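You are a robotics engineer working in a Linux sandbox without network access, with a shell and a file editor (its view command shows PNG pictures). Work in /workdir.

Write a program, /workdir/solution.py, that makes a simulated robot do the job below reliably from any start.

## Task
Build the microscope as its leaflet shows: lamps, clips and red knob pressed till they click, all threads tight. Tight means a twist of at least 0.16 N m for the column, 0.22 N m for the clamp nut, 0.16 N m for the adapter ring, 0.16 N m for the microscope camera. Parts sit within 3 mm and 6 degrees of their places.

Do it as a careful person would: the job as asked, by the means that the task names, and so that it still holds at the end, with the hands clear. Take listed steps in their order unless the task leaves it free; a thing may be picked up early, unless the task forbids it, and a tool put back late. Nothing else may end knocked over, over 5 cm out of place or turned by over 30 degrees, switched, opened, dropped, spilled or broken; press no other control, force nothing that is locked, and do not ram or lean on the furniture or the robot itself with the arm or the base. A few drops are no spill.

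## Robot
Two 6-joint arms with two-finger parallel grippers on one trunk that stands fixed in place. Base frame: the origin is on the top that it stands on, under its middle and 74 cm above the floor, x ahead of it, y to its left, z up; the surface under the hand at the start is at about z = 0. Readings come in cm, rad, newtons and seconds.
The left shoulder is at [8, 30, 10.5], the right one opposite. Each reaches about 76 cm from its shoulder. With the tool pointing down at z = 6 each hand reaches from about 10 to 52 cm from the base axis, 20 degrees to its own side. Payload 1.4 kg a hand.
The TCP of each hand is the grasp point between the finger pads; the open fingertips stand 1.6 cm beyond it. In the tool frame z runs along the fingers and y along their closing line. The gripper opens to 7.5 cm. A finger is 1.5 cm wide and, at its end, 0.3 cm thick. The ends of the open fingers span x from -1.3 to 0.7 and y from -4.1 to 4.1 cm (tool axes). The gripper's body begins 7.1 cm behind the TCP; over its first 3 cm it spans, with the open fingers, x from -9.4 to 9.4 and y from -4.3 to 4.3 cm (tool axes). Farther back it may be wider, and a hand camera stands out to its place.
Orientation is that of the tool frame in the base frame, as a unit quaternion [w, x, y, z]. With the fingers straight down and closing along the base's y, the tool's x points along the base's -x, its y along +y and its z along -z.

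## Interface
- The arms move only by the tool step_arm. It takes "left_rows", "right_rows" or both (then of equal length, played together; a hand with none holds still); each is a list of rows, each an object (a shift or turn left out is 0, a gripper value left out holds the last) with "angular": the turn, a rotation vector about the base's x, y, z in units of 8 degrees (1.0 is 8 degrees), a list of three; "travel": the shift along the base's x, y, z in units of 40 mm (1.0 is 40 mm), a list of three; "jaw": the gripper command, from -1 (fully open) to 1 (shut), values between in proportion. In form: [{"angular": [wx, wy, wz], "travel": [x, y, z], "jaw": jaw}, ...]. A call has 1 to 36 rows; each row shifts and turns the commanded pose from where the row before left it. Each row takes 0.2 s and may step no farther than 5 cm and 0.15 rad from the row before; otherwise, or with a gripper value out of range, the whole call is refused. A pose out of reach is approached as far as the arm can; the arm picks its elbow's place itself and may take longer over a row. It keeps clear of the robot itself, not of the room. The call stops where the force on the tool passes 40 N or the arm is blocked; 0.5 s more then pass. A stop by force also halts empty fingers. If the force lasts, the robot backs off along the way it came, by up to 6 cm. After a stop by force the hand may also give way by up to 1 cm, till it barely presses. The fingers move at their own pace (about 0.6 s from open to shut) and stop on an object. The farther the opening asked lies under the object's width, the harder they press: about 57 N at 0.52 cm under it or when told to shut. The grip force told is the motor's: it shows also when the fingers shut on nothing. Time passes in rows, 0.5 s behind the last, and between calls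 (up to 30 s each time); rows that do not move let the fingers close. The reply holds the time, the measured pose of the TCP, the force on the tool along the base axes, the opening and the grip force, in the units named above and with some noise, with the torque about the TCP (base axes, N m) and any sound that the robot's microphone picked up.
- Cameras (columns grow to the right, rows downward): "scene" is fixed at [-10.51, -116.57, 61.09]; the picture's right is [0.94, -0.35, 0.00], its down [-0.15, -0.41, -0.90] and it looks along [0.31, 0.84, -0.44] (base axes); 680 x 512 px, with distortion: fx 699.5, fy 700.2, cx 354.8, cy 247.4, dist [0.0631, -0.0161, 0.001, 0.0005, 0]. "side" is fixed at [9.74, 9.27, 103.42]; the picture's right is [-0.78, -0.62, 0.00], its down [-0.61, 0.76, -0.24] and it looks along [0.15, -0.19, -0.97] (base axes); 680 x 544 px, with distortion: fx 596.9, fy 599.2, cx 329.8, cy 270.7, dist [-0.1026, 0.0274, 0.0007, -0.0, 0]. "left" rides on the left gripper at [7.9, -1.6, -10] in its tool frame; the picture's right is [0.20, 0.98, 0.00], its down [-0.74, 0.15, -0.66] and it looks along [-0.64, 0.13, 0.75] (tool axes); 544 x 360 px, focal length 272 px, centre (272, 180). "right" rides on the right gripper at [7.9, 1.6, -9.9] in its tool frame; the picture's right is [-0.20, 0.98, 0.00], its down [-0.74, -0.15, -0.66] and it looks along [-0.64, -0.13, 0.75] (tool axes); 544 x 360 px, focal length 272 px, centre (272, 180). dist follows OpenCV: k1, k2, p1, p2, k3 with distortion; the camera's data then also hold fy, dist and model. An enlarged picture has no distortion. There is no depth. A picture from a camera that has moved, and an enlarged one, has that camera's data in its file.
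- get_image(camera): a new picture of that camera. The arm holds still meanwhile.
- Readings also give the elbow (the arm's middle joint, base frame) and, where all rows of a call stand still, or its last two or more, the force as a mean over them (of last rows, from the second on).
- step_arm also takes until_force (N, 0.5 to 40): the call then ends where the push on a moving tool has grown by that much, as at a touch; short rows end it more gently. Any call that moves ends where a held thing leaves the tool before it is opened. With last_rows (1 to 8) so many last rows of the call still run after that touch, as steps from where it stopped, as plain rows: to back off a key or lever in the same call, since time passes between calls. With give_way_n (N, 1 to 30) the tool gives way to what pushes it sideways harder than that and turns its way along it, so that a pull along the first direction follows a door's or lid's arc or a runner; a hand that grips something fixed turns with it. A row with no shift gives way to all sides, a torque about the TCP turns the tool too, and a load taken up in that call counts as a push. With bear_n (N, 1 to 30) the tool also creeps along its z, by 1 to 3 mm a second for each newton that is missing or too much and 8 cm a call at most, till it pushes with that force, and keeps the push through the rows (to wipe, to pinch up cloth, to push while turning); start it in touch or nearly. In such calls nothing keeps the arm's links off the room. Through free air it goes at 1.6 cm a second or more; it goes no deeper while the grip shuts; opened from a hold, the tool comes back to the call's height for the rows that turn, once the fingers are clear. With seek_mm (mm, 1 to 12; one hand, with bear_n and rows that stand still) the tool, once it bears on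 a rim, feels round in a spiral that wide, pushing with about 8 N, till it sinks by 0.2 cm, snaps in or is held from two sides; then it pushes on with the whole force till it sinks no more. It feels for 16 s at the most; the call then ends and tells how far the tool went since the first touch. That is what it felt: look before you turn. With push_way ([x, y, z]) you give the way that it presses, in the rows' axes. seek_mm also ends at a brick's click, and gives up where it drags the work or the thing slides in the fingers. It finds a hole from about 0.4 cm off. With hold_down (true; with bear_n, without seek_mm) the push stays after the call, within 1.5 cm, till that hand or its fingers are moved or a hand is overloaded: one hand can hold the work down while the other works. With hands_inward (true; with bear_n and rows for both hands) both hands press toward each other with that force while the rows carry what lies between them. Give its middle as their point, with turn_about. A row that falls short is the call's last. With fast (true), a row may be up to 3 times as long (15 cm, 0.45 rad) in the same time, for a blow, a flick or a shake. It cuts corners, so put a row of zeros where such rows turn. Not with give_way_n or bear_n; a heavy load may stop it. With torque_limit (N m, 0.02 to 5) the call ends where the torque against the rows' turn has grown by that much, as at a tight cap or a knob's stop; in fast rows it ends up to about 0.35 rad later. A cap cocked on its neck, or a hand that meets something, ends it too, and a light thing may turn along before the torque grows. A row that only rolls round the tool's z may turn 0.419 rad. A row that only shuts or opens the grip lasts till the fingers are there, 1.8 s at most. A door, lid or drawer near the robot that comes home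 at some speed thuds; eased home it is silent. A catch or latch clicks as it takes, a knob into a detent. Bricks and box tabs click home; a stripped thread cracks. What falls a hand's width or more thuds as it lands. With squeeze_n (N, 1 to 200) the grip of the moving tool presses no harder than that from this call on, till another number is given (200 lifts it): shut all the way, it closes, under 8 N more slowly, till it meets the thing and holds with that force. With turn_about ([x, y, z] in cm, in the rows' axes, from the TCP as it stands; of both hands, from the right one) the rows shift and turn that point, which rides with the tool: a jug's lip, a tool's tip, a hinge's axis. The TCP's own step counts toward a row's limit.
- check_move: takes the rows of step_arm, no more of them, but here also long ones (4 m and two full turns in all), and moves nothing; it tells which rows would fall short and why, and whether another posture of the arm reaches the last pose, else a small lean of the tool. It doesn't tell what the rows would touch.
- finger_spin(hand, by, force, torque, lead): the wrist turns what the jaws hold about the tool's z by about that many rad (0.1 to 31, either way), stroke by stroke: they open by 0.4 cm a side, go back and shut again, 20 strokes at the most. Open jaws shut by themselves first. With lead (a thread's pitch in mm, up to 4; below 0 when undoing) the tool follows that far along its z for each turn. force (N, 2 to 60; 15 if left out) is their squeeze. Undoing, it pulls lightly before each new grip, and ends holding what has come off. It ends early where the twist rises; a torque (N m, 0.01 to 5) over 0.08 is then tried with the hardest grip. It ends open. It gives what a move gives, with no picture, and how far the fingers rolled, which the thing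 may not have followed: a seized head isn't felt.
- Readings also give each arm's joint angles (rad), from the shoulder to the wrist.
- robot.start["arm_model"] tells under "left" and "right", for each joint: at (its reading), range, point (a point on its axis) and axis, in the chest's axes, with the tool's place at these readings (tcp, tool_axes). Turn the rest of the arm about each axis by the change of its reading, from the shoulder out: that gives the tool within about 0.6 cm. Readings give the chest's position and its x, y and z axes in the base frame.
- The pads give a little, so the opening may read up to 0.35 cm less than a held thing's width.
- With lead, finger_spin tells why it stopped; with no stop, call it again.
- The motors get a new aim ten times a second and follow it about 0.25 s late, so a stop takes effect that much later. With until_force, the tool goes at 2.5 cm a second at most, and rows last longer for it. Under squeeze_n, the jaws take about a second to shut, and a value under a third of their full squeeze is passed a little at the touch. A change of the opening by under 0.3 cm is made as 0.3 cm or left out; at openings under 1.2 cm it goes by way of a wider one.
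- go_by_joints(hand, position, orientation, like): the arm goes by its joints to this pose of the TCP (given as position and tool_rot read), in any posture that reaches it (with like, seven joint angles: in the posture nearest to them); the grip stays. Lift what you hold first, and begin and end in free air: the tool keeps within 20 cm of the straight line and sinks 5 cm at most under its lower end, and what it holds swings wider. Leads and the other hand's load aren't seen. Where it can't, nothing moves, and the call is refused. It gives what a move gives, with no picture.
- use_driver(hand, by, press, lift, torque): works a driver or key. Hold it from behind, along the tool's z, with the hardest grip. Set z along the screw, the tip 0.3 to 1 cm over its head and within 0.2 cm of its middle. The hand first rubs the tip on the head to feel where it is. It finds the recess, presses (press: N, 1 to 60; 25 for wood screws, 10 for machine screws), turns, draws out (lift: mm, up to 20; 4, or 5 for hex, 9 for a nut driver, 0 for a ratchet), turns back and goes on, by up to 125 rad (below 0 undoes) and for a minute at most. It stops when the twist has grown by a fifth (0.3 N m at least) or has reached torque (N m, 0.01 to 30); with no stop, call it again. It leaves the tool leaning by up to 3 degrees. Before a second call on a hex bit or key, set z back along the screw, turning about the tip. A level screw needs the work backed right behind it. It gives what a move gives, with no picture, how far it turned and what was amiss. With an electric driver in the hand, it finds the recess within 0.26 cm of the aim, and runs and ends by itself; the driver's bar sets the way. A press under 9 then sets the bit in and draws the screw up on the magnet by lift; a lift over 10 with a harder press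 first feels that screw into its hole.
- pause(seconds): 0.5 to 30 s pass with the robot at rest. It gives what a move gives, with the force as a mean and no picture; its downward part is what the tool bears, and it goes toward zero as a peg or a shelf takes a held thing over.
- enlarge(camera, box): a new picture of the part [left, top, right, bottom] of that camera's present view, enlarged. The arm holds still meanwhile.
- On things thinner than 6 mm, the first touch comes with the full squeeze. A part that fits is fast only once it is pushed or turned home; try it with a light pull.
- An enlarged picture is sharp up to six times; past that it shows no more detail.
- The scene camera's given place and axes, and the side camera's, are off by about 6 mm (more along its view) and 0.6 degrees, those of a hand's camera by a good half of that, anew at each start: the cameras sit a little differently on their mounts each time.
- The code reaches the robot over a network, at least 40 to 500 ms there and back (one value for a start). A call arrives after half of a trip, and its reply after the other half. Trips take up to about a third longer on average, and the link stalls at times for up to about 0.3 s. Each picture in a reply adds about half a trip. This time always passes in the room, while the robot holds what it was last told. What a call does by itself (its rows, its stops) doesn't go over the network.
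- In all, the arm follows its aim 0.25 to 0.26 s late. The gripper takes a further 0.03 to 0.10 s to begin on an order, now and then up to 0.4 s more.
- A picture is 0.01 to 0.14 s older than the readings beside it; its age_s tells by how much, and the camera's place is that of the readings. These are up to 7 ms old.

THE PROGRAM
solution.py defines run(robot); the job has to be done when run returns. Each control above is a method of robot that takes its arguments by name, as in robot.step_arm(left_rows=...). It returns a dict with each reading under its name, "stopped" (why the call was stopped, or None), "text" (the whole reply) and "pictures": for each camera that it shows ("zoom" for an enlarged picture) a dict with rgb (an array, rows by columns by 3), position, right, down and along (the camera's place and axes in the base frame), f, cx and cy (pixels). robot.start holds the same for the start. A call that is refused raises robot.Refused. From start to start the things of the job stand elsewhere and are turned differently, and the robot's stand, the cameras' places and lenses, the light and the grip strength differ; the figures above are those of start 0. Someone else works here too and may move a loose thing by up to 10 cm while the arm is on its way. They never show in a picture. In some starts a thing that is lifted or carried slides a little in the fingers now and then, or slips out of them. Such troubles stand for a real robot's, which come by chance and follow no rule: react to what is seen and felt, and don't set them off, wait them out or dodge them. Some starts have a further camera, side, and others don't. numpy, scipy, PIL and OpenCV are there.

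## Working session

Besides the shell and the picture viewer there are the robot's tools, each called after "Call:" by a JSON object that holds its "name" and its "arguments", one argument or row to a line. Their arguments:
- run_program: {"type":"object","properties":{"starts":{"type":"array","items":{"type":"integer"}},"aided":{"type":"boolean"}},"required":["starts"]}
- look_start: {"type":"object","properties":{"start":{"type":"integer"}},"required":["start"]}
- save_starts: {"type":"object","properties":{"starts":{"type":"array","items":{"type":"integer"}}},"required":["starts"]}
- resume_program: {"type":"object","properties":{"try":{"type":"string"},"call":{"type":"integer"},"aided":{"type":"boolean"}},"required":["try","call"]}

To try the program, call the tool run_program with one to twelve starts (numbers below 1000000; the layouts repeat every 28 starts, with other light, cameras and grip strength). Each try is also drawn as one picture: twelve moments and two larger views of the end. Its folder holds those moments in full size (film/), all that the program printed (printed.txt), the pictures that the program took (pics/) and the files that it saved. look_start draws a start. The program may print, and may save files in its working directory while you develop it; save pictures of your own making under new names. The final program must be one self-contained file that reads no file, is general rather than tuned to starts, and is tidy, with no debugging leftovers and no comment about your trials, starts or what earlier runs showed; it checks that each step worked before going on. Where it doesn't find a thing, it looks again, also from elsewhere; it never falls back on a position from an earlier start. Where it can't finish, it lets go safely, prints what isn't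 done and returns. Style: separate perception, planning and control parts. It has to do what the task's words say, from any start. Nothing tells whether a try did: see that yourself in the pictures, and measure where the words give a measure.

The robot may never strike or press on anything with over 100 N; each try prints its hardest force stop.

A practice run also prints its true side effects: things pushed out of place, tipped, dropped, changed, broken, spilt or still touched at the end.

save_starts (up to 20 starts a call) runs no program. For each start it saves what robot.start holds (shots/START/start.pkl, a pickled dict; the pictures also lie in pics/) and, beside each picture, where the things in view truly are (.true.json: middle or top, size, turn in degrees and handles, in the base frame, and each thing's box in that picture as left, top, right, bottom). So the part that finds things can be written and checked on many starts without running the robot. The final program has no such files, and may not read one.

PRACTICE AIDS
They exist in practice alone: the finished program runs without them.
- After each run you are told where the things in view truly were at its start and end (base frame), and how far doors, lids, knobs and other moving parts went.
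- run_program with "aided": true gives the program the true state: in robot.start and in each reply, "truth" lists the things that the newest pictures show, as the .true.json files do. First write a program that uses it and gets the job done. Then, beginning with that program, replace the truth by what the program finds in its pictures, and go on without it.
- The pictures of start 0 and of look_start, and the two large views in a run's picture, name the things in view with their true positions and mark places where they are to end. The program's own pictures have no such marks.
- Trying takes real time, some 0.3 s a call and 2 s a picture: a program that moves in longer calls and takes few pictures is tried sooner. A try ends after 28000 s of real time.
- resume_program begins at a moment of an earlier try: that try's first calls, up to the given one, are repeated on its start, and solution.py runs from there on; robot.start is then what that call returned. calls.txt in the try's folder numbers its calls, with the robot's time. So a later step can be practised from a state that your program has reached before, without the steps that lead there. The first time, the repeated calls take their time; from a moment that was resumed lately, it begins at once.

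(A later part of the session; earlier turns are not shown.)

```bash
cd /workdir && ls && wc -l src/*.py && cat src/m_build.py
```

```text
dev
e1.py
e2.py
e3.py
e4.py
e5.py
e6.py
e7.py
e8.py
e9.py
mont.py
o1.txt
o2.txt
pics
runs
selfcol.pkl
shots
solution.py
src
start0
t1.py
t10.py
t11.py
t12.py
t13.py
t14.py
t15.py
t16.py
t17.py
t18.py
t19.py
t2.py
t20.py
t21.py
t22.py
t23.py
t24.py
t25.py
t26.py
t27.py
t28.py
t29.py
t3.py
t30.py
t31.py
t32.py
t33.py
t34.py
t35.py
t36.py
t37.py
t38.py
t39.py
t4.py
t40.py
t41.py
t42.py
t43.py
t44.py
t45.py
t46.py
t47.py
t48.py
t49.py
t5.py
t50.py
t51.py
t52.py
t53.py
t54.py
t55.py
t56.py
t57.py
t58.py
t59.py
t6.py
t60.py
t61.py
t62.py
t63.py
t64.py
t65.py
t66.py
t67.py
t68.py
t69.py
t7.py
t70.py
t71.py
t72.py
t73.py
t74.py
t8.py
t80.py
t81.py
t82.py
t9.py
t_kin.py
v
   192 src/a_geometry.py
   236 src/b_solids.py
   200 src/c_kit.py
   188 src/d_sight.py
   191 src/e_belief.py
   310 src/f_find.py
   264 src/g_plan.py
   542 src/h_grasp.py
   192 src/i_control.py
   281 src/j_crew.py
   407 src/k_job.py
   194 src/l_screw.py
   275 src/m_build.py
  3472 total
from l_screw import *

# =====================================================================================
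# The job, part 3: the order of things, and what to do when a step has not come off.
# =====================================================================================

UNFIXED = ("clip", "lamp", "ring light", "monitor")


class Builder(Handler):
    def __init__(self, robot, belief=None):
        super().__init__(robot, belief)
        self.done, self.eased = [], 0.0

    def build(self):
        self.persist(self.survey)
        for _ in range(3):
            for name in self.left_to_do():
                self.persist(self.install, name)
                self.done.append(name)
                checkpoint(self, name)
            self.persist(self.look_over)
            if not self.left_to_do():
                return self.persist(self.stand_back)
        raise Trouble("some parts don't stay in place")

    def left_to_do(self):
        return [name for name in PARTS if name not in self.done]

    def install(self, name):
        if self.load is not None and self.load.name != name:
            self.lay_down(name)
        self.find_all()
        self.allow_settling()
        if self.belief.parent[name] != PARTS[name].host:
            putting = self.fetch(name)
            self.deliver(self.load, putting)
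        self.finish(name)

    def finish(self, name):
        """Do what is left to do with a part that is on its host."""
        if PARTS[name].thread and name not in self.homed:
            {"column": self.screw, "nut": self.clamp, "adapter": self.run_on, "camera": self.ratchet}[name](name)
        for _ in range(0 if PARTS[name].thread else 3):
            if not self.is_home(name):
                self.set_right(name)
        if not self.is_home(name):
            raise Trouble(f"the {name} is not home")
        self.homed.add(name)
        self.settle_down(name)
        if "camera" in self.homed:
            self.secure((1.45 if "monitor" in self.homed else 1.1) * DEG)

    def look_over(self):
        """Measure afresh the parts that a touch can shift or turn; one that has been disturbed is to be done again."""
        belief = self.belief
        self.done = [name for name in self.done if belief.parent[name] == PARTS[name].host]
        doubts = {name: spread(0.2, (4, 4, 3 * shows_yaw(name))) for name in self.done if kind(name) in UNFIXED}
        for name, doubt in doubts.items():
            belief.loosen(name, doubt)
        self.measure_arms()
        for name, doubt in doubts.items():
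            if np.diag(belief.doubt(name, PARTS[name].host))[:3].min() > 0.17 ** 2 or not self.is_home(name, 5 * DEG):
                belief.loosen(name, doubt)
                if not self.relocate(name):
                    if name not in self.clicked:
                        raise Missing(name)
                elif not self.is_home(name, 5 * DEG):
                    self.done.remove(name)
            log("LOOKED OVER", name, self.miss_of(name) * SHOW, name in self.done)

    def stand_back(self):
        for hand in SIDE:
            self.park(hand)

    # ---------------------------------------------------------------- parts on their hosts

    def is_home(self, name, askew=3 * DEG):
        part, miss = PARTS[name], self.miss_of(name)
        tilt = np.hypot(*miss[3:5])
        off = np.linalg.norm(miss[:3]) + 3 * tilt if part.is_poised else miss[2]
        return (off < 0.25 and abs(miss[5]) < askew and tilt < 5 * DEG + tilt_of(part.sag)
                and (part.joint != "click" or name in self.clicked))

    def set_right(self, name):
        """Take hold of a part on its host again, to turn it, lower it or press it home."""
        log("REDO", name)
        self.set_home(self.take_in_place(name, self.holds_in_place(name)))

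    def settle_down(self, name):
        """Take a part to be on its seat, turned as it was last seen."""
        local = self.rest_of(name) @ upright(0, 0, 0, yaw_of(inv(PARTS[name].seat) @ self.belief.local[name]))
        self.belief.put(name, local, spread((0.04, 0.04, 0.06), (0.7, 0.7, shows_yaw(name))), PARTS[name].host)

    def allow_settling(self):
        """Parts that lie loosely on the microscope may have shifted a little."""
        for name in self.done:
            if PARTS[name].joint == "loose":
                self.belief.loosen(name, spread(0.02, (0.4, 0.4, 0.6 * shows_yaw(name))))

    # ---------------------------------------------------------------- threads

    def screw(self, name):
        screwing = Screwing(self, name)
        screwing.tighten()
        screwing.leave()

    def clamp(self, name):
        self.screw(name)
        self.clamped, self.eased = True, 0.0
        for clamped in (*ARMS, "washer"):
            self.settle_down(clamped)

    def run_on(self, name):
        """Run the adapter down till the lens turns along; it is drawn tight together with the camera."""
        screwing = Screwing(self, name)
        screwing.run_down(4.3)
        screwing.leave()

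    def ratchet(self, name):
        ratchet = Ratchet(self, name)
        ratchet.run_down(4.3 if self.miss_of(name)[2] > 0.1 else 1.5)
        ratchet.tighten()
        ratchet.face_front()
        ratchet.leave()

    # ---------------------------------------------------------------- the three arms on the column

    def measure_arms(self):
        """Measure against the base how those of the arms are turned that are not held."""
        belief, arms = self.belief, [name for name in ARMS if self.belief.parent[name] == "base"]
        for name in arms:
            self.settle_down(name)
        self.allow_creep(2.0)
        points = np.vstack([points_of(name, belief.place(name))[::3] for name in ("base", "column", *arms)])
        for asides in ((0.45, 1.4), (1.4, 0.45)):
            for hand, aside in zip(SIDE, asides):
                front = belief.place("base")[:3, :3] @ unit((-aside * SIDE[hand], -1, 0.9))
                self.view_from(hand, points, 28, lambda way: 5 * np.linalg.norm(way - front), belief.arm_things(OTHER[hand]))
                self.survey_site(hand, None, points)
            doubts = {name: np.sqrt(belief.doubt(name, "base")[5, 5]) for name in arms}
            log("ARMS", np.array([self.miss_of(name)[5] for name in arms]) / DEG, np.array([*doubts.values()]) / DEG)
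            if max(doubts.values()) < 0.33 * DEG:
                break
        if max(doubts.values()) > DEG:
            raise Missing(max(doubts, key=doubts.get))
        return {name: self.miss_of(name)[5] for name in arms}

    def swing(self, name, yaw=0.0):
        """Turn a clamped arm to a yaw."""
        log("SWING", name, yaw / DEG)
        load = self.take_in_place(name, self.holds_in_place(name), yaw)
        for held in (load, self.steadied, load) if self.steadied else (load,):
            self.square_up(held)
        self.set_down_in_place(load)

    def true_arms(self, within):
        """The arms creep round the column when they are worked on.  Under the nut they turn as one, unless one is held."""
        for attempt in range(5):
            yaws = self.measure_arms()
            low, high = min(yaws.values()), max(yaws.values())
            if max(-low, high) < within + 0.1 * attempt * DEG:
                return
            self.eased += max(0, -yaws["screen bracket"])
            anchors = anchorings(self.belief, self.planner) if high - low > 1.2 * within else []
            if not anchors:
                self.swing("focus arm", yaws["focus arm"] - (low + high) / 2)
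                continue
            self.steady(anchors)
            for name in ("focus arm", "lamp bracket"):
                if abs(self.measure_arms()[name]) > 0.7 * within:
                    self.swing(name)
            self.let_be()
        raise Trouble("the arms don't stay true")

    def secure(self, within):
        """Turning the arms back may ease the nut, and tightening the nut drags the arms along."""
        self.true_arms(within)
        if self.eased > 8 * DEG:
            self.clamp("nut")
            self.true_arms(within)

    # ---------------------------------------------------------------- when a step has not come off

    def free_load(self, load):
        """Draw a held part out of its fit, or tell that it has left the hand."""
        arm, miss = self.arms[load.hand], load.miss()
        in_fit = np.hypot(*miss[:2]) < 1.0 and miss[2] < load.part.depth + 0.5
        if abs(arm.shut() + 0.15 - load.grip.width) > 0.6:
            if in_fit:
                self.belief.put(load.name, *self.landing(load))
            else:
                self.belief.hang(load.name, None)
            self.load, arm.weight = None, 0.0
            return False
        if in_fit and load.name in self.homed or self.has_clicked(load):
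            self.set_down_in_place(load)
        elif in_fit:
            with suppress(Trouble):
                arm.line(load.swung(load.part.depth + 1.2), step=0.5)
        return True

    def clear_hands(self):
        self.swept, self.busy = [], set()
        self.let_be()
        for hand, arm in self.arms.items():
            if not self.belief.held(hand):
                arm.relax()
                if arm.reply.get(hand + "_finger_force", 0) > 5:
                    arm.open(min(self.belief.opening[hand] + 1.2, OPEN))
                self.withdraw(hand)

    def recover(self, trouble):
        """Get the hands clear and the belief right again."""
        belief, load = self.belief, self.load
        missing = trouble.name if isinstance(trouble, Missing) else None
        if load is not None and not self.free_load(load):
            missing = load.name
        self.clear_hands()
        if missing and belief.root(missing) not in SIDE:
            for name in reversed(belief.lineage(missing)):
                if name in PARTS and belief.parent[name] is None or not self.relocate(name):
                    return self.find_again(name)
        elif isinstance(trouble, NoWay):
            for hand in filter(self.may_move, SIDE):
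                with suppress(NoWay):
                    self.park(hand)
            if isinstance(trouble, HemmedIn) and self.attempt >= 2 and belief.parent[trouble.name] in (None, "tray"):
                self.make_room(trouble.name)

    def make_room(self, name):
        other = obstacle(self.belief, name, self.attempt)
        log("MAKE ROOM", name, other)
        if other and self.load is None:
            planner = self.planner(other)
            ways = planner.resting_places(planner.pickings(), self.free_spots(other, name))
            self.pick_up(other, [(cost, way.first) for cost, way in ways])
            self.lay_down(name)

    def persist(self, step, *arguments):
        last = None
        for self.attempt in range(8):
            try:
                if last:
                    self.recover(last)
                return step(*arguments)
            except (Trouble, np.linalg.LinAlgError) as trouble:
                log("TROUBLE", trouble)
                checkpoint(self, "trouble")
                last = trouble
        raise last

    def lay_down(self, *shunned):
        """Put whatever is in a hand on a free spot of the table, away from some things."""
        load = self.load
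        if load is not None and self.free_load(load) and self.load is not None:
            ways = self.planner(load.name).resting_places([(0.0, load.taking())], self.free_spots(load.name, *shunned))
            if not ways:
                raise NoWay(f"no place to set the {load.name} down")
            self.put_aside(load, ways[0][1].place)

    def give_up(self, trouble):
        for step in (self.lay_down, self.clear_hands, self.stand_back):
            with suppress(Trouble):
                step()
        print(f"Stopped: {trouble}. Not done: {', '.join(self.left_to_do()) or 'the last look, standing back'}.")


def run(robot):
    builder = Builder(robot)
    try:
        builder.build()
        print("The microscope is built.")
    except (Trouble, np.linalg.LinAlgError) as trouble:
        builder.give_up(trouble)
```

```bash
cd /workdir && cat dev/build.py && cat src/HEAD.txt && cat dev/probe.py && cat dev/devrun.py
```

```text
"""python dev/build.py [OUT]: join src/*.py into one file without the logging"""
import ast,glob,re,sys
out=[]
for f in sorted(glob.glob('/workdir/src/[a-z]_*.py')):
    s=open(f).read(); L=s.split('\n'); drop=set()
    for n in ast.walk(ast.parse(s)):
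        kill=(isinstance(n,ast.Expr) and isinstance(n.value,ast.Call) and getattr(n.value.func,'id','') in('log','checkpoint')
              or isinstance(n,ast.FunctionDef) and n.name in('log','checkpoint')
              or isinstance(n,ast.Assign) and getattr(n.targets[0],'id','')=='SHOW'
              or isinstance(n,ast.ImportFrom) and re.match('[a-z]_',n.module))
        if kill: drop|=set(range(n.lineno-1,n.end_lineno))
    out.append('\n'.join(l for i,l in enumerate(L) if i not in drop).strip('\n'))
head=open('/workdir/src/HEAD.txt').read().strip('\n')
s=re.sub(r'\n{4,}','\n\n\n',head+'\n\n'+'\n\n\n'.join(out)+'\n')
s=s.replace('def __init__(self, robot, belief=None):','def __init__(self, robot):').replace('super().__init__(robot, belief)','super().__init__(robot)').replace('belief or Belief()','Belief()')
ast.parse(s); assert 'SHOW' not in s and not re.search(r'(?<![.\w])log\(',s)
open(sys.argv[1] if len(sys.argv)>1 else '/workdir/solution.py','w').write(s); print(len(s.split('\n')),'lines')
"""Builds the microscope kit with two arms and the cameras on their hands.

Perception fits models of the parts to the edges in the pictures and keeps the places of all things, together with the
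errors of the arms' readings, in one Kalman filter.  Planning picks holds, viewpoints and free paths from that belief.
Control leads the soft arms along them.  The job puts the parts home in the leaflet's order, checks each by sight,
sound or twist, and looks and tries again where a step has not come off."""
import sys; sys.path.insert(0,'/workdir/dev')
from devrun import *
def run(robot):
    b=Builder(start(robot)); guard(b,b.build)
"""dev only: logging, overlays, checkpoints"""
import sys,os,time,pickle,traceback; sys.path[:0]=['/workdir/dev','/workdir/src']
from rec import Rec
from m_build import *
np.set_printoptions(suppress=True,precision=2,linewidth=200)
class D: pass
def log(*w):
    D.f.write(f'{D.rec.n-1+D.n0} '+' '.join('%.2f'%x if isinstance(x,float) else str(x) for x in w)+'\n'); D.f.flush()
def overlay(eyes,view,name,fit):
    view.dev=getattr(view,'dev',[]); sh=shape_of(name)
    o=Outline(view,sh,fit.place,eyes.belief.things([name]),300) if fit.count else None
    if o is not None and len(o.points):
        px=view.project(apply(fit.place,o.points)); D.rec.note(n=view.n,name=name,camera=view.camera,place=fit.place,share=fit.share,tools={h:(eyes.belief.place(h+" fingers"),eyes.belief.opening[h]) for h in SIDE},px=px.astype(np.float32),ok=np.abs(o.match(px,2*fit.tolerance))<fit.tolerance)
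def start(robot,n0=0):
    D.rec=Rec(robot); D.f=open('log.txt','w'); D.t0=time.time(); D.n0=n0
    for m in list(sys.modules.values()):
        if getattr(m,'__file__',None) and '/workdir/src/' in m.__file__: m.log=log; m.checkpoint=keep
    om,ov=Eyes.measure,Eyes.view
    def view(s,*a):
        v=ov(s,*a); v.n=D.rec.n-1; return v
    def measure(s,v,name,*a,**k):
        f=om(s,v,name,*a,**k)
        if f.count: log('   fit',v.hand[0],name,f.count,'%.2f/%.1f'%(f.share,f.surprise),'' if f.sound else 'BAD'); overlay(s,v,name,f)
        return f
    Eyes.view,Eyes.measure=view,measure
    return D.rec
def save(b,tag,**kw):
    pickle.dump(dict(belief=b.belief,weights={h:a.weight for h,a in b.arms.items()},arms={h:(a.aim,a.trim) for h,a in b.arms.items()},attrs={k:v for k,v in vars(b).items() if k not in('robot','belief','eyes','arms') and not callable(v)},call=D.rec.n-1+D.n0,**kw),open(f'state_{tag}.pkl','wb')); log('SAVED',tag,'wall %d cpu %d'%(time.time()-D.t0,time.process_time()))
def keep(b,tag):
    save(b,tag if tag!='trouble' else 'trouble%d'%(D.rec.n-1+D.n0))
    D.bad=getattr(D,'bad',0)+1 if tag=='trouble' else 0
    if D.bad>3 or time.time()-D.t0>getattr(D,'limit',7200): raise RuntimeError('cut off')
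def resume(robot,run,tag,call=None):
    """belief from a checkpoint; robot.start is the reply of that call"""
    import glob
    d=sorted(glob.glob('/workdir/runs/'+(run.replace('.','_start') if '.' in run else run+'*')))[-1]
    S=pickle.load(open(f'{d}/state_{tag}.pkl','rb')); S['call']=call or S['call']; open('n0','w').write(str(S['call']))
    S['belief'].lost=getattr(S['belief'],'lost',set()); S['attrs'].setdefault('sought',{})
    robot=start(robot,S['call']); b=Builder(robot,S['belief'])
    for k,v in S.get('attrs',{}).items(): setattr(b,k.replace('screwed','homed'),v)
    for h,(aim,trim) in S.get('arms',{}).items(): b.arms[h].aim,b.arms[h].trim=aim,trim
    for h,w in S.get('weights',{}).items(): b.arms[h].weight=w
    if b.load:
        l=b.load; old=l.grip; l.part=PARTS[l.name]; l.grip=l.planned.grip=min(l.part.grips,key=lambda g:abs(g.width-old.width)+abs(g.tip-old.tip)+np.abs(np.subtract(g.at,old.at)).sum())
    return robot,b,b.belief,S
def heard(r): return [l for l in r['text'].split('\n') if not l.startswith(('left_','right_','time','chest','left joints','right joints','stops so'))]
def guard(b,f):
    try: f()
    except Exception as e:
        save(b,'crash'); tb=traceback.extract_tb(e.__traceback__); print('CRASH',D.rec.n-1+D.n0,repr(e),[f'{os.path.basename(t.filename)[:1]}:{t.name}:{t.lineno}' for t in tb[1:]])
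def replay_aims(b,run,call):
    """bring the arms' aims from the checkpoint that `run` began with up to its call `call`"""
    import glob; from rec import load
    d=sorted(glob.glob('/workdir/runs/'+(run.replace('.','_start') if '.' in run else run+'*')))[-1]; n0=int(open(d+'/n0').read()); open('n0','w').write(str(call)); D.n0=call
    for n,name,kw,r in load(d):
        if name!='step_arm' or n+n0>call: continue
        for h,a in b.arms.items():
            for w in kw.get(h+'_rows',[]): a.aim=pose(a.aim[:3,3]+4*np.array(w.get('travel',[0,0,0])),rot(np.array(w.get('angular',[0,0,0]))*8*DEG)@a.aim[:3,:3])
            if r['stopped'] and h+'_rows' in kw: a.aim=chain(h,np.delete(r[h+'_joint angles'],2))[0]
```

```bash
cd /workdir && ls runs | tail -15 && ls runs/056_start60 | head -40 && head -c 1500 runs/056_start60/calls.txt && ls runs/056_start60/pics | head -8 && ls runs/056_start60/pics | wc -l && cat dev/rec.py && df -h /workdir | tail -1
```

```text
054_start53
054_start83
055_start53
056_start111
056_start56
056_start57
056_start58
056_start60
056_start62
056_start67
056_start70
056_start71
056_start72
056_start80
056_start81
calls.txt
film
film.png
im
log.txt
pics
printed.txt
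rec.pkl
solution.py
state_adapter.pkl
state_camera.pkl
state_clip 1.pkl
state_clip 2.pkl
state_collar.pkl
state_column.pkl
state_focus arm.pkl
state_knob.pkl
state_lamp 1.pkl
state_lamp 2.pkl
state_lamp bracket.pkl
state_lens.pkl
state_monitor.pkl
state_nut.pkl
state_plate.pkl
state_ring light.pkl
state_screen bracket.pkl
state_spacer.pkl
state_trouble188.pkl
state_trouble222.pkl
state_trouble414.pkl
state_trouble831.pkl
state_washer.pkl
1 1.6 s step_arm
2 4.4 s step_arm
3 7.8 s step_arm
4 11.6 s step_arm
5 11.6 s get_image
6 12.6 s enlarge
7 17.4 s enlarge
8 20.8 s step_arm
9 20.8 s get_image
10 23.7 s enlarge
11 25.7 s enlarge
12 26.0 s enlarge
13 26.4 s enlarge
14 26.7 s enlarge
15 27.1 s enlarge
16 29.5 s step_arm
17 29.5 s get_image
18 33.4 s enlarge
19 39.8 s step_arm
20 39.9 s get_image
21 42.0 s enlarge
22 42.7 s enlarge
23 44.4 s enlarge
24 47.7 s step_arm
25 47.7 s get_image
26 49.0 s enlarge
27 49.5 s enlarge
28 56.3 s step_arm
29 56.3 s get_image
30 60.0 s step_arm
31 60.1 s get_image
32 61.2 s get_image
33 62.3 s enlarge
34 62.6 s enlarge
35 65.4 s step_arm
36 65.5 s get_image
37 68.0 s step_arm
38 68.1 s get_image
39 68.9 s enlarge
40 72.2 s step_arm
41 72.2 s get_image
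42 74.8 s step_arm
43 74.8 s get_image
44 75.4 s enlarge
45 78.3 s step_arm
46 83.5 s step_arm
47 87.3 s step_arm
48 87.3 s get_image
49 87.6 s enlarge
50 88.8 s step_arm
51 88.9 s enlarge
52 90.3 s step_arm
53 91.0 s step_arm
54 92.0 s step_arm
55 93.3 s step_arm
56 93.4 s enlarge
57 97.5 s step_arm
58 97.5 s get_image
59 97.9 s enlarge
60 101.8 s step_arm
61 101.8 s get_image
62 102.3 s enlarge
63 103.4 s step_arm
64 103.5 s enlarge
65 103.7 s enlarge
66 104.5 s step_arm
67 106.3 s step_arm
68 108.5 s step_arm
69 110.2 s step_arm
70 112.0 s step_arm
71 113.5 s step_arm
72 115.1 s step_arm
73 117.2 s step_arm
74 118.0 s step_arm
75 118.9 s step_arm
76 120.6 s step_arm
77 120.6 s enlarge
78 120.8 s enlarge
79 127.1 s step_arm
80 000_left.json
000_left.png
000_right.json
000_right.png
000_scene.json
000_scene.png
000_side.json
000_side.png
930
"""dev only: record every call"""
import pickle, time, numpy as np, cv2, os
class Rec:
    def __init__(s, robot):
        s._r=robot; s.start=robot.start; s.Refused=robot.Refused; s.f=open('rec.pkl','wb'); s.n=0
        os.makedirs('im',exist_ok=True); s._save('start',{},robot.start)
    def _save(s,name,kw,r):
        d=dict(r); d['pictures']={}
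        for c,p in r.get('pictures',{}).items():
            p=dict(p); fn=f'im/{s.n:04d}_{c}.jpg'; cv2.imwrite(fn,p.pop('rgb')[:,:,::-1],[cv2.IMWRITE_JPEG_QUALITY,98,cv2.IMWRITE_JPEG_SAMPLING_FACTOR,cv2.IMWRITE_JPEG_SAMPLING_FACTOR_444]); p['file']=fn; d['pictures'][c]=p
        pickle.dump((s.n,name,kw,d),s.f); s.f.flush(); s.n+=1
    def note(s,**kw):
        pickle.dump((s.n,'note',kw,{}),s.f); s.f.flush()
    def __getattr__(s,name):
        f=getattr(s._r,name)
        def g(**kw):
            r=f(**kw); s._save(name,kw,r); return r
        return g
def load(d):
    out=[]
    with open(d+'/rec.pkl','rb') as f:
        while True:
            try: e=pickle.load(f)
            except EOFError: break
            for p in e[3].get('pictures',{}).values(): p['file']=d+'/'+p['file']
            out.append(e)
    return out
def pic(p):
    p=dict(p); p['rgb']=cv2.imread(p['file'])[:,:,::-1].copy(); return p
/dev/vda        252G   12G   70G  15% /
```

```bash
cd /workdir && cat src/j_crew.py
```

```text
from i_control import *

# =====================================================================================
# Control, part 2: the two arms together, getting about and looking.
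# =====================================================================================

TRAY_ZONE = Shape(box((31, 50), (-43, -22), (9, 21), BLACK))
SURVEY = (("left", (33, -9), 1.0), ("left", (38, 12), 1.0), ("left", (20, 8), 1.0), ("left", (22, 26), 1.0),
          ("left", (30, -8), 0.6), ("right", (33, -13), 1.0), ("right", (32, -27), 1.0), ("right", (34, -42), 1.0))
SHOW = np.array([1, 1, 1, 57.3, 57.3, 57.3])


def log(*words):
    pass


def checkpoint(*words):
    pass


class Missing(Trouble):
    """A thing that is not where it was thought to be."""

    def __init__(self, name):
        super().__init__(f"the {name} is not where it should be")
        self.name = name


def rest_postures(hand):
    """Postures that are out of the way, swung out farther and farther."""
    tool = pose(arm_foot(hand) + (19, 5 * SIDE[hand], 21), tool_turn(15 * DEG * SIDE[hand], 24 * DEG))
    return [joints_for(hand, turned(tool, EZ * SIDE[hand] * angle * DEG, arm_foot(hand))) for angle in (0, 25, 50, 75)]


def staleness(way, tried):
    """How much a direction of view is like those tried."""
    return sum(15 * max(0, way @ old - 0.8) for old in tried)


def points_of(name, place, heights=(-np.inf, np.inf)):
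    """Some points on a part, between two heights on it."""
    skin = shape_of(name).skin(1.0)
    skin = skin[(skin[:, 2] > heights[0]) & (skin[:, 2] < heights[1])]
    return apply(place, skin[thinned(len(skin), 60)])


class Crew:
    def __init__(self, robot, belief=None):
        self.belief = belief or Belief()
        self.eyes = Eyes(robot, self.belief)
        self.arms = {hand: Arm(robot, self.belief, hand) for hand in SIDE}
        self.sought = {name: Quest(name, True) for name in ON_TABLE}
        self.sought["tray"].ghosts = [(TRAY_ZONE, np.eye(4))]
        self.unproven, self.swept, self.busy, self.bench = {}, [], set(), None

    def room(self, hand, extra=(), **options):
        """As long as something is sought, the hand keeps above the tallest part."""
        quests = [*self.sought.values(), *self.unproven.values()]
        ghosts = [ghost for quest in quests for ghost in quest.ghosts]
        return Room(self.belief, hand, extra=[*extra, *ghosts], level=9.7 if quests else 0, **options)

    def may_move(self, hand):
        return hand not in self.busy and not self.belief.held(hand)

    def free_hand(self, spot):
        return min(SIDE, key=lambda hand: (not self.may_move(hand), -SIDE[hand] * (spot[1] + 5)))

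    def rise(self, arm):
        """Up from the start pose, straight at first, leaning out as the wrist needs it."""
        tool = arm.tool
        across = np.cross(EZ, unit((tool[:3, 3] - arm_foot(arm.hand)) * (1, 1, 0)))
        stages = [(tool[2, 3] + 2.5, 3), (18, 13)] + [(25.5, 29)] * (arm.hand == "right")
        raised = [(shifted(tool, EZ * (z - tool[2, 3])), lean) for z, lean in stages]
        arm.line(*[turned(t, -across * lean * DEG, t[:3, 3]) for t, lean in raised], step=1.5)

    def park(self, hand, stops=(None,)):
        """Rest an arm well away from some postures of the other one."""
        def apart(q):
            return min(5.0, *[arms_apart(self.belief, {hand: q, OTHER[hand]: stop}) for stop in stops])

        self.arms[hand].go(max(rest_postures(hand), key=apart), self.room(hand))

    def heed(self):
        """A part that has been seen to be gone from its place on the table may now be in the way anywhere."""
        for name in sorted(self.eyes.gone & set(PARTS)):
            self.eyes.gone.remove(name)
            if self.belief.knows(name) and self.belief.parent[name] is None:
                raise Missing(name)

    def go(self, hand, q, later=()):
        """Move one arm, and first the other one out of its way, also for the tool poses that come later."""
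        self.heed()
        arm, other = self.arms[hand], OTHER[hand]
        stops = [q] + [arm.posture(tool) for tool in later]
        if self.may_move(other) and any(arms_apart(self.belief, {hand: s, other: None}) < 4.5 for s in stops):
            self.park(other, stops)
        try:
            arm.go(q, self.room(hand))
        except NoWay:
            if self.may_move(other):
                self.park(other, [*stops, *np.linspace(arm.joints, q, 3)])
            arm.go(q, self.room(hand, apart=2.5))

    def keep_free(self, hand, tools):
        """Keep the other arm out of the space that this one is about to use."""
        arm = self.arms[hand]
        self.swept = [thing for tool in tools for thing in self.belief.arm_things(hand, arm.posture(tool))]

    def withdraw(self, hand, extra=()):
        """Draw a hand straight away from whatever it is close to."""
        arm, room = self.arms[hand], self.room(hand, extra, apart=0.5, daring=True)
        if room.clearance(arm.joints, room.body()) < 1.2:
            away = way_out(room, arm.tool, room.body())
            with suppress(Trouble):
                arm.line(shifted(arm.tool, -2.5 * arm.tool[:3, 2]) if away is None else away)

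    # ---------------------------------------------------------------- finding things

    def view_from(self, hand, points, distance, dislike, things=()):
        """Take a free hand to the best viewpoint for some points that it can get to."""
        arm, room = self.arms[hand], self.room(hand, swept=self.swept, apart=4.0)
        for _, q in zip(range(10 * self.may_move(hand)), viewpoints(room, points, distance, dislike, things)):
            with suppress(NoWay):
                if effort(q, arm.joints) > 3:
                    arm.go(q, self.room(hand), 1)
                return

    def look_at(self, spot, distance, steepness, hand, sure=0.6, tried=()):
        """Look for things round a spot on the table, from another side than those tried."""
        other = OTHER[hand]
        if self.may_move(other) and np.linalg.norm(self.arms[other].tool[:2, 3] - spot[:2]) < 22:
            self.park(other)
        self.view_from(hand, [spot], distance, lambda way: 4 * abs(steepness - way[2]) + staleness(way, tried) / 2)
        self.look_round(hand, sure)

    def look_round(self, hand, sure=0.6):
        """Look for all that is sought; a smaller thing in the very place of a find was a piece of that one."""
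        belief, view = self.belief, self.eyes.picture(hand)
        self.eyes.measure_fingers(view)
        self.eyes.measure_all(view)
        for name, quest in list(self.sought.items()):
            if name == "base" or belief.knows("base"):
                if self.eyes.search(view, name, quest, 0.47 if name == "tray" else sure):
                    log("found", name, untwist(belief.place(name)) * SHOW)
                    del self.sought[name]
                    if quest.has_fallen and not is_standing(belief.place(name)):
                        self.unproven[name] = quest
                    for other in belief.clashing(shape_of(name), belief.place(name)):
                        if other in PARTS and belief.parent[other] is None and shape_of(other).reach < shape_of(name).reach:
                            log("mistaken", other)
                            belief.forget(other)
                            self.sought[other] = Quest(other, self.bench is None)
                    if belief.riders(name):
                        self.eyes.measure_all(view)

    def survey(self):
        for arm in self.arms.values():
            if arm.tool[2, 3] < 17:
                self.rise(arm)
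        for hand, spot, steepness in SURVEY:
            self.look_at(np.array([*spot, 0]), 30, steepness, hand)
        self.find_all()
        self.bench = np.array([self.belief.place(name)[:2, 3] for name in self.belief.names()])

    def free_spots(self, name, *shunned):
        """Spots where the kit was laid out and away from some things, those between a part and the base first."""
        edges = ConvexHull(self.bench).equations
        spots = np.mgrid[16:45:4, -30:27:4].reshape(2, -1).T
        spots = spots[(spots @ edges[:, :2].T + edges[:, 2]).max(1) < 0]
        for other in shunned:
            spots = spots[np.linalg.norm(spots - self.belief.place(other)[:2, 3], axis=1) > 15]
        return spots[np.argsort(np.linalg.norm(spots - 0.5 * self.belief.place(name)[:2, 3] - (13, -3), axis=1))]

    def find(self, name):
        """Look for a thing that is not known: from several sides where there are hints of it, and all over the table."""
        quest, steepness, looks = self.sought[name], cycle((0.8, 0.95, 0.65)), []

        def sides_tried(spot):
            return [way for old, way in looks if np.linalg.norm(spot - old) < 3]

        for sweep, (sure, shift) in enumerate(((0.6, 0), (0.53, -6), (0.47, 4))):
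            spots, followed = [np.array([x + shift, y - shift, 0]) for y in (24, 8, -8, -24, -40) for x in (22, 38)], 0
            while spots and name in self.sought:
                hints = [spot for _, spot in sorted(quest.hints, key=lambda hint: -hint[0]) if len(sides_tried(spot)) < 3 + sweep]
                spot, followed = (hints[0], followed + 1) if hints and followed < 7 else (spots.pop(0), followed)
                log("looking for", name, spot)
                hand = self.free_hand(spot)
                self.look_at(spot, 22 + shape_of(name).reach, next(steepness), hand, sure, sides_tried(spot))
                looks.append((spot, unit(self.belief.place(hand + " eye")[:3, 3] - spot)))
        if name in self.sought:
            raise Trouble(f"the {name} is not to be found")

    def find_all(self):
        for _ in range(2 * len(self.sought) + 5):
            if self.sought:
                self.find(next(iter(self.sought)))
            while self.unproven:
                name, quest = next(iter(self.unproven.items()))
                if self.belief.knows(name) and not self.size_up(name):
                    quest.mistakes.append(self.belief.place(name))
                    self.belief.forget(name)
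                    self.sought[name] = quest
                del self.unproven[name]
        if self.sought:
            raise Trouble(f"the {next(iter(self.sought))} is not to be made out")

    def find_again(self, name):
        """Look for a thing that has been moved or has fallen, first round the place where it was."""
        belief = self.belief
        was = apply(belief.place(name), shape_of(name).middle) * (1, 1, 0)
        tall = [name, *belief.riders(name)] if belief.parent[name] or belief.riders(name) else []
        self.sought[name] = Quest(name, False, [(shape_of(thing), belief.place(thing)) for thing in tall], [(0.43, was)])
        self.eyes.gone.discard(name)
        belief.forget(name)
        self.look_round(min(SIDE, key=lambda hand: np.linalg.norm(self.arms[hand].tool[:3, 3] - was)))
        self.find_all()

    def size_up(self, name):
        """Whether further views bear out a thing that was found lying; they also tell how it leans."""
        points, tried, sound = points_of(name, self.belief.place(name)), [], []
        while sum(sound) < 2 and len(sound) < 4:
            hand = self.free_hand(points[0])
            self.watch(hand, name, points, tried, 0.75)
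            sound.append(self.eyes.measure(self.eyes.close_up(hand, points), name, 0.72).sound)
        log("sized up", name, sound, self.belief.place(name)[:3, 3], -self.belief.place(name)[2, :3])
        return sum(sound) == 2

    # ---------------------------------------------------------------- measuring things

    def survey_site(self, hand, name, points):
        """A picture enlarged round some points, in which the parts in place, but for one, have been measured."""
        belief, view = self.belief, self.eyes.close_up(hand, points)
        for other in belief.names():
            if other != name and belief.root(other) == "base":
                self.eyes.measure(view, other, 0.6)
        return view

    def inspect(self, hand, name, points):
        view = self.survey_site(hand, name, points)
        fit = self.eyes.measure(view, name, 0.55)
        return fit.sound or fit.count > 60 and self.eyes.measure_widely(view, name)

    def confirm(self, name, hand):
        """Whether a thing is about where it should be, as seen by a hand's camera that is brought to look."""
        points = points_of(name, self.belief.place(name))
        if self.sees(hand, name, points) < 0.5:
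            self.watch(hand, name, points, height=0.7)
        return self.inspect(hand, name, points)

    def relocate(self, name):
        """Whether a thing is about where it should be, as seen from any of several sides."""
        place, tried = self.belief.place(name), []
        points = points_of(name, place)
        circle = np.vstack([points_of(name, place @ upright(0, 0, 0, yaw)) for yaw in np.arange(4) * np.pi / 2])
        for hand in 2 * sorted(SIDE, key=lambda hand: -SIDE[hand] * points[0, 1]):
            self.watch(hand, name, points, tried, 0.65)
            if self.inspect(hand, name, points):
                return True
            if self.belief.parent[name] and shows_yaw(name) and self.eyes.measure_turned(self.eyes.close_up(hand, circle), name):
                return True
        return False

    def sees(self, hand, name, points):
        """The share of some points on a part that a hand's camera sees from where it is."""
        belief = self.belief
        eye, local = belief.place(hand + " eye")[:3, 3], apply(inv(belief.place(hand + " eye")), points)
        inside = (np.abs(FOCAL * local[:, :2]) < PICTURE / 2 * local[:, 2:]).all(1) & (local[:, 2] < 32)
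        things = belief.things([name]) + belief.hand_things(hand) + belief.arm_things(OTHER[hand])
        return inside.mean() * share_seen(eye, points, things)

    def watch(self, hand, name, points, tried=None, height=0.4):
        """Bring a hand's camera to see some points across the other camera's line of sight, from a side not tried."""
        belief, middle, tried = self.belief, np.mean(points, axis=0), [] if tried is None else tried
        first = unit(belief.place(OTHER[hand] + " eye")[:3, 3] - middle)

        def dislike(way):
            return 3 * (way @ first) ** 2 + 2 * abs(way[2] - height) + staleness(way, tried)

        self.view_from(hand, points, 20, dislike, belief.things([name]) + belief.arm_things(OTHER[hand]))
        tried.append(unit(belief.place(hand + " eye")[:3, 3] - middle))
        self.eyes.measure_all(self.eyes.picture(hand))
```

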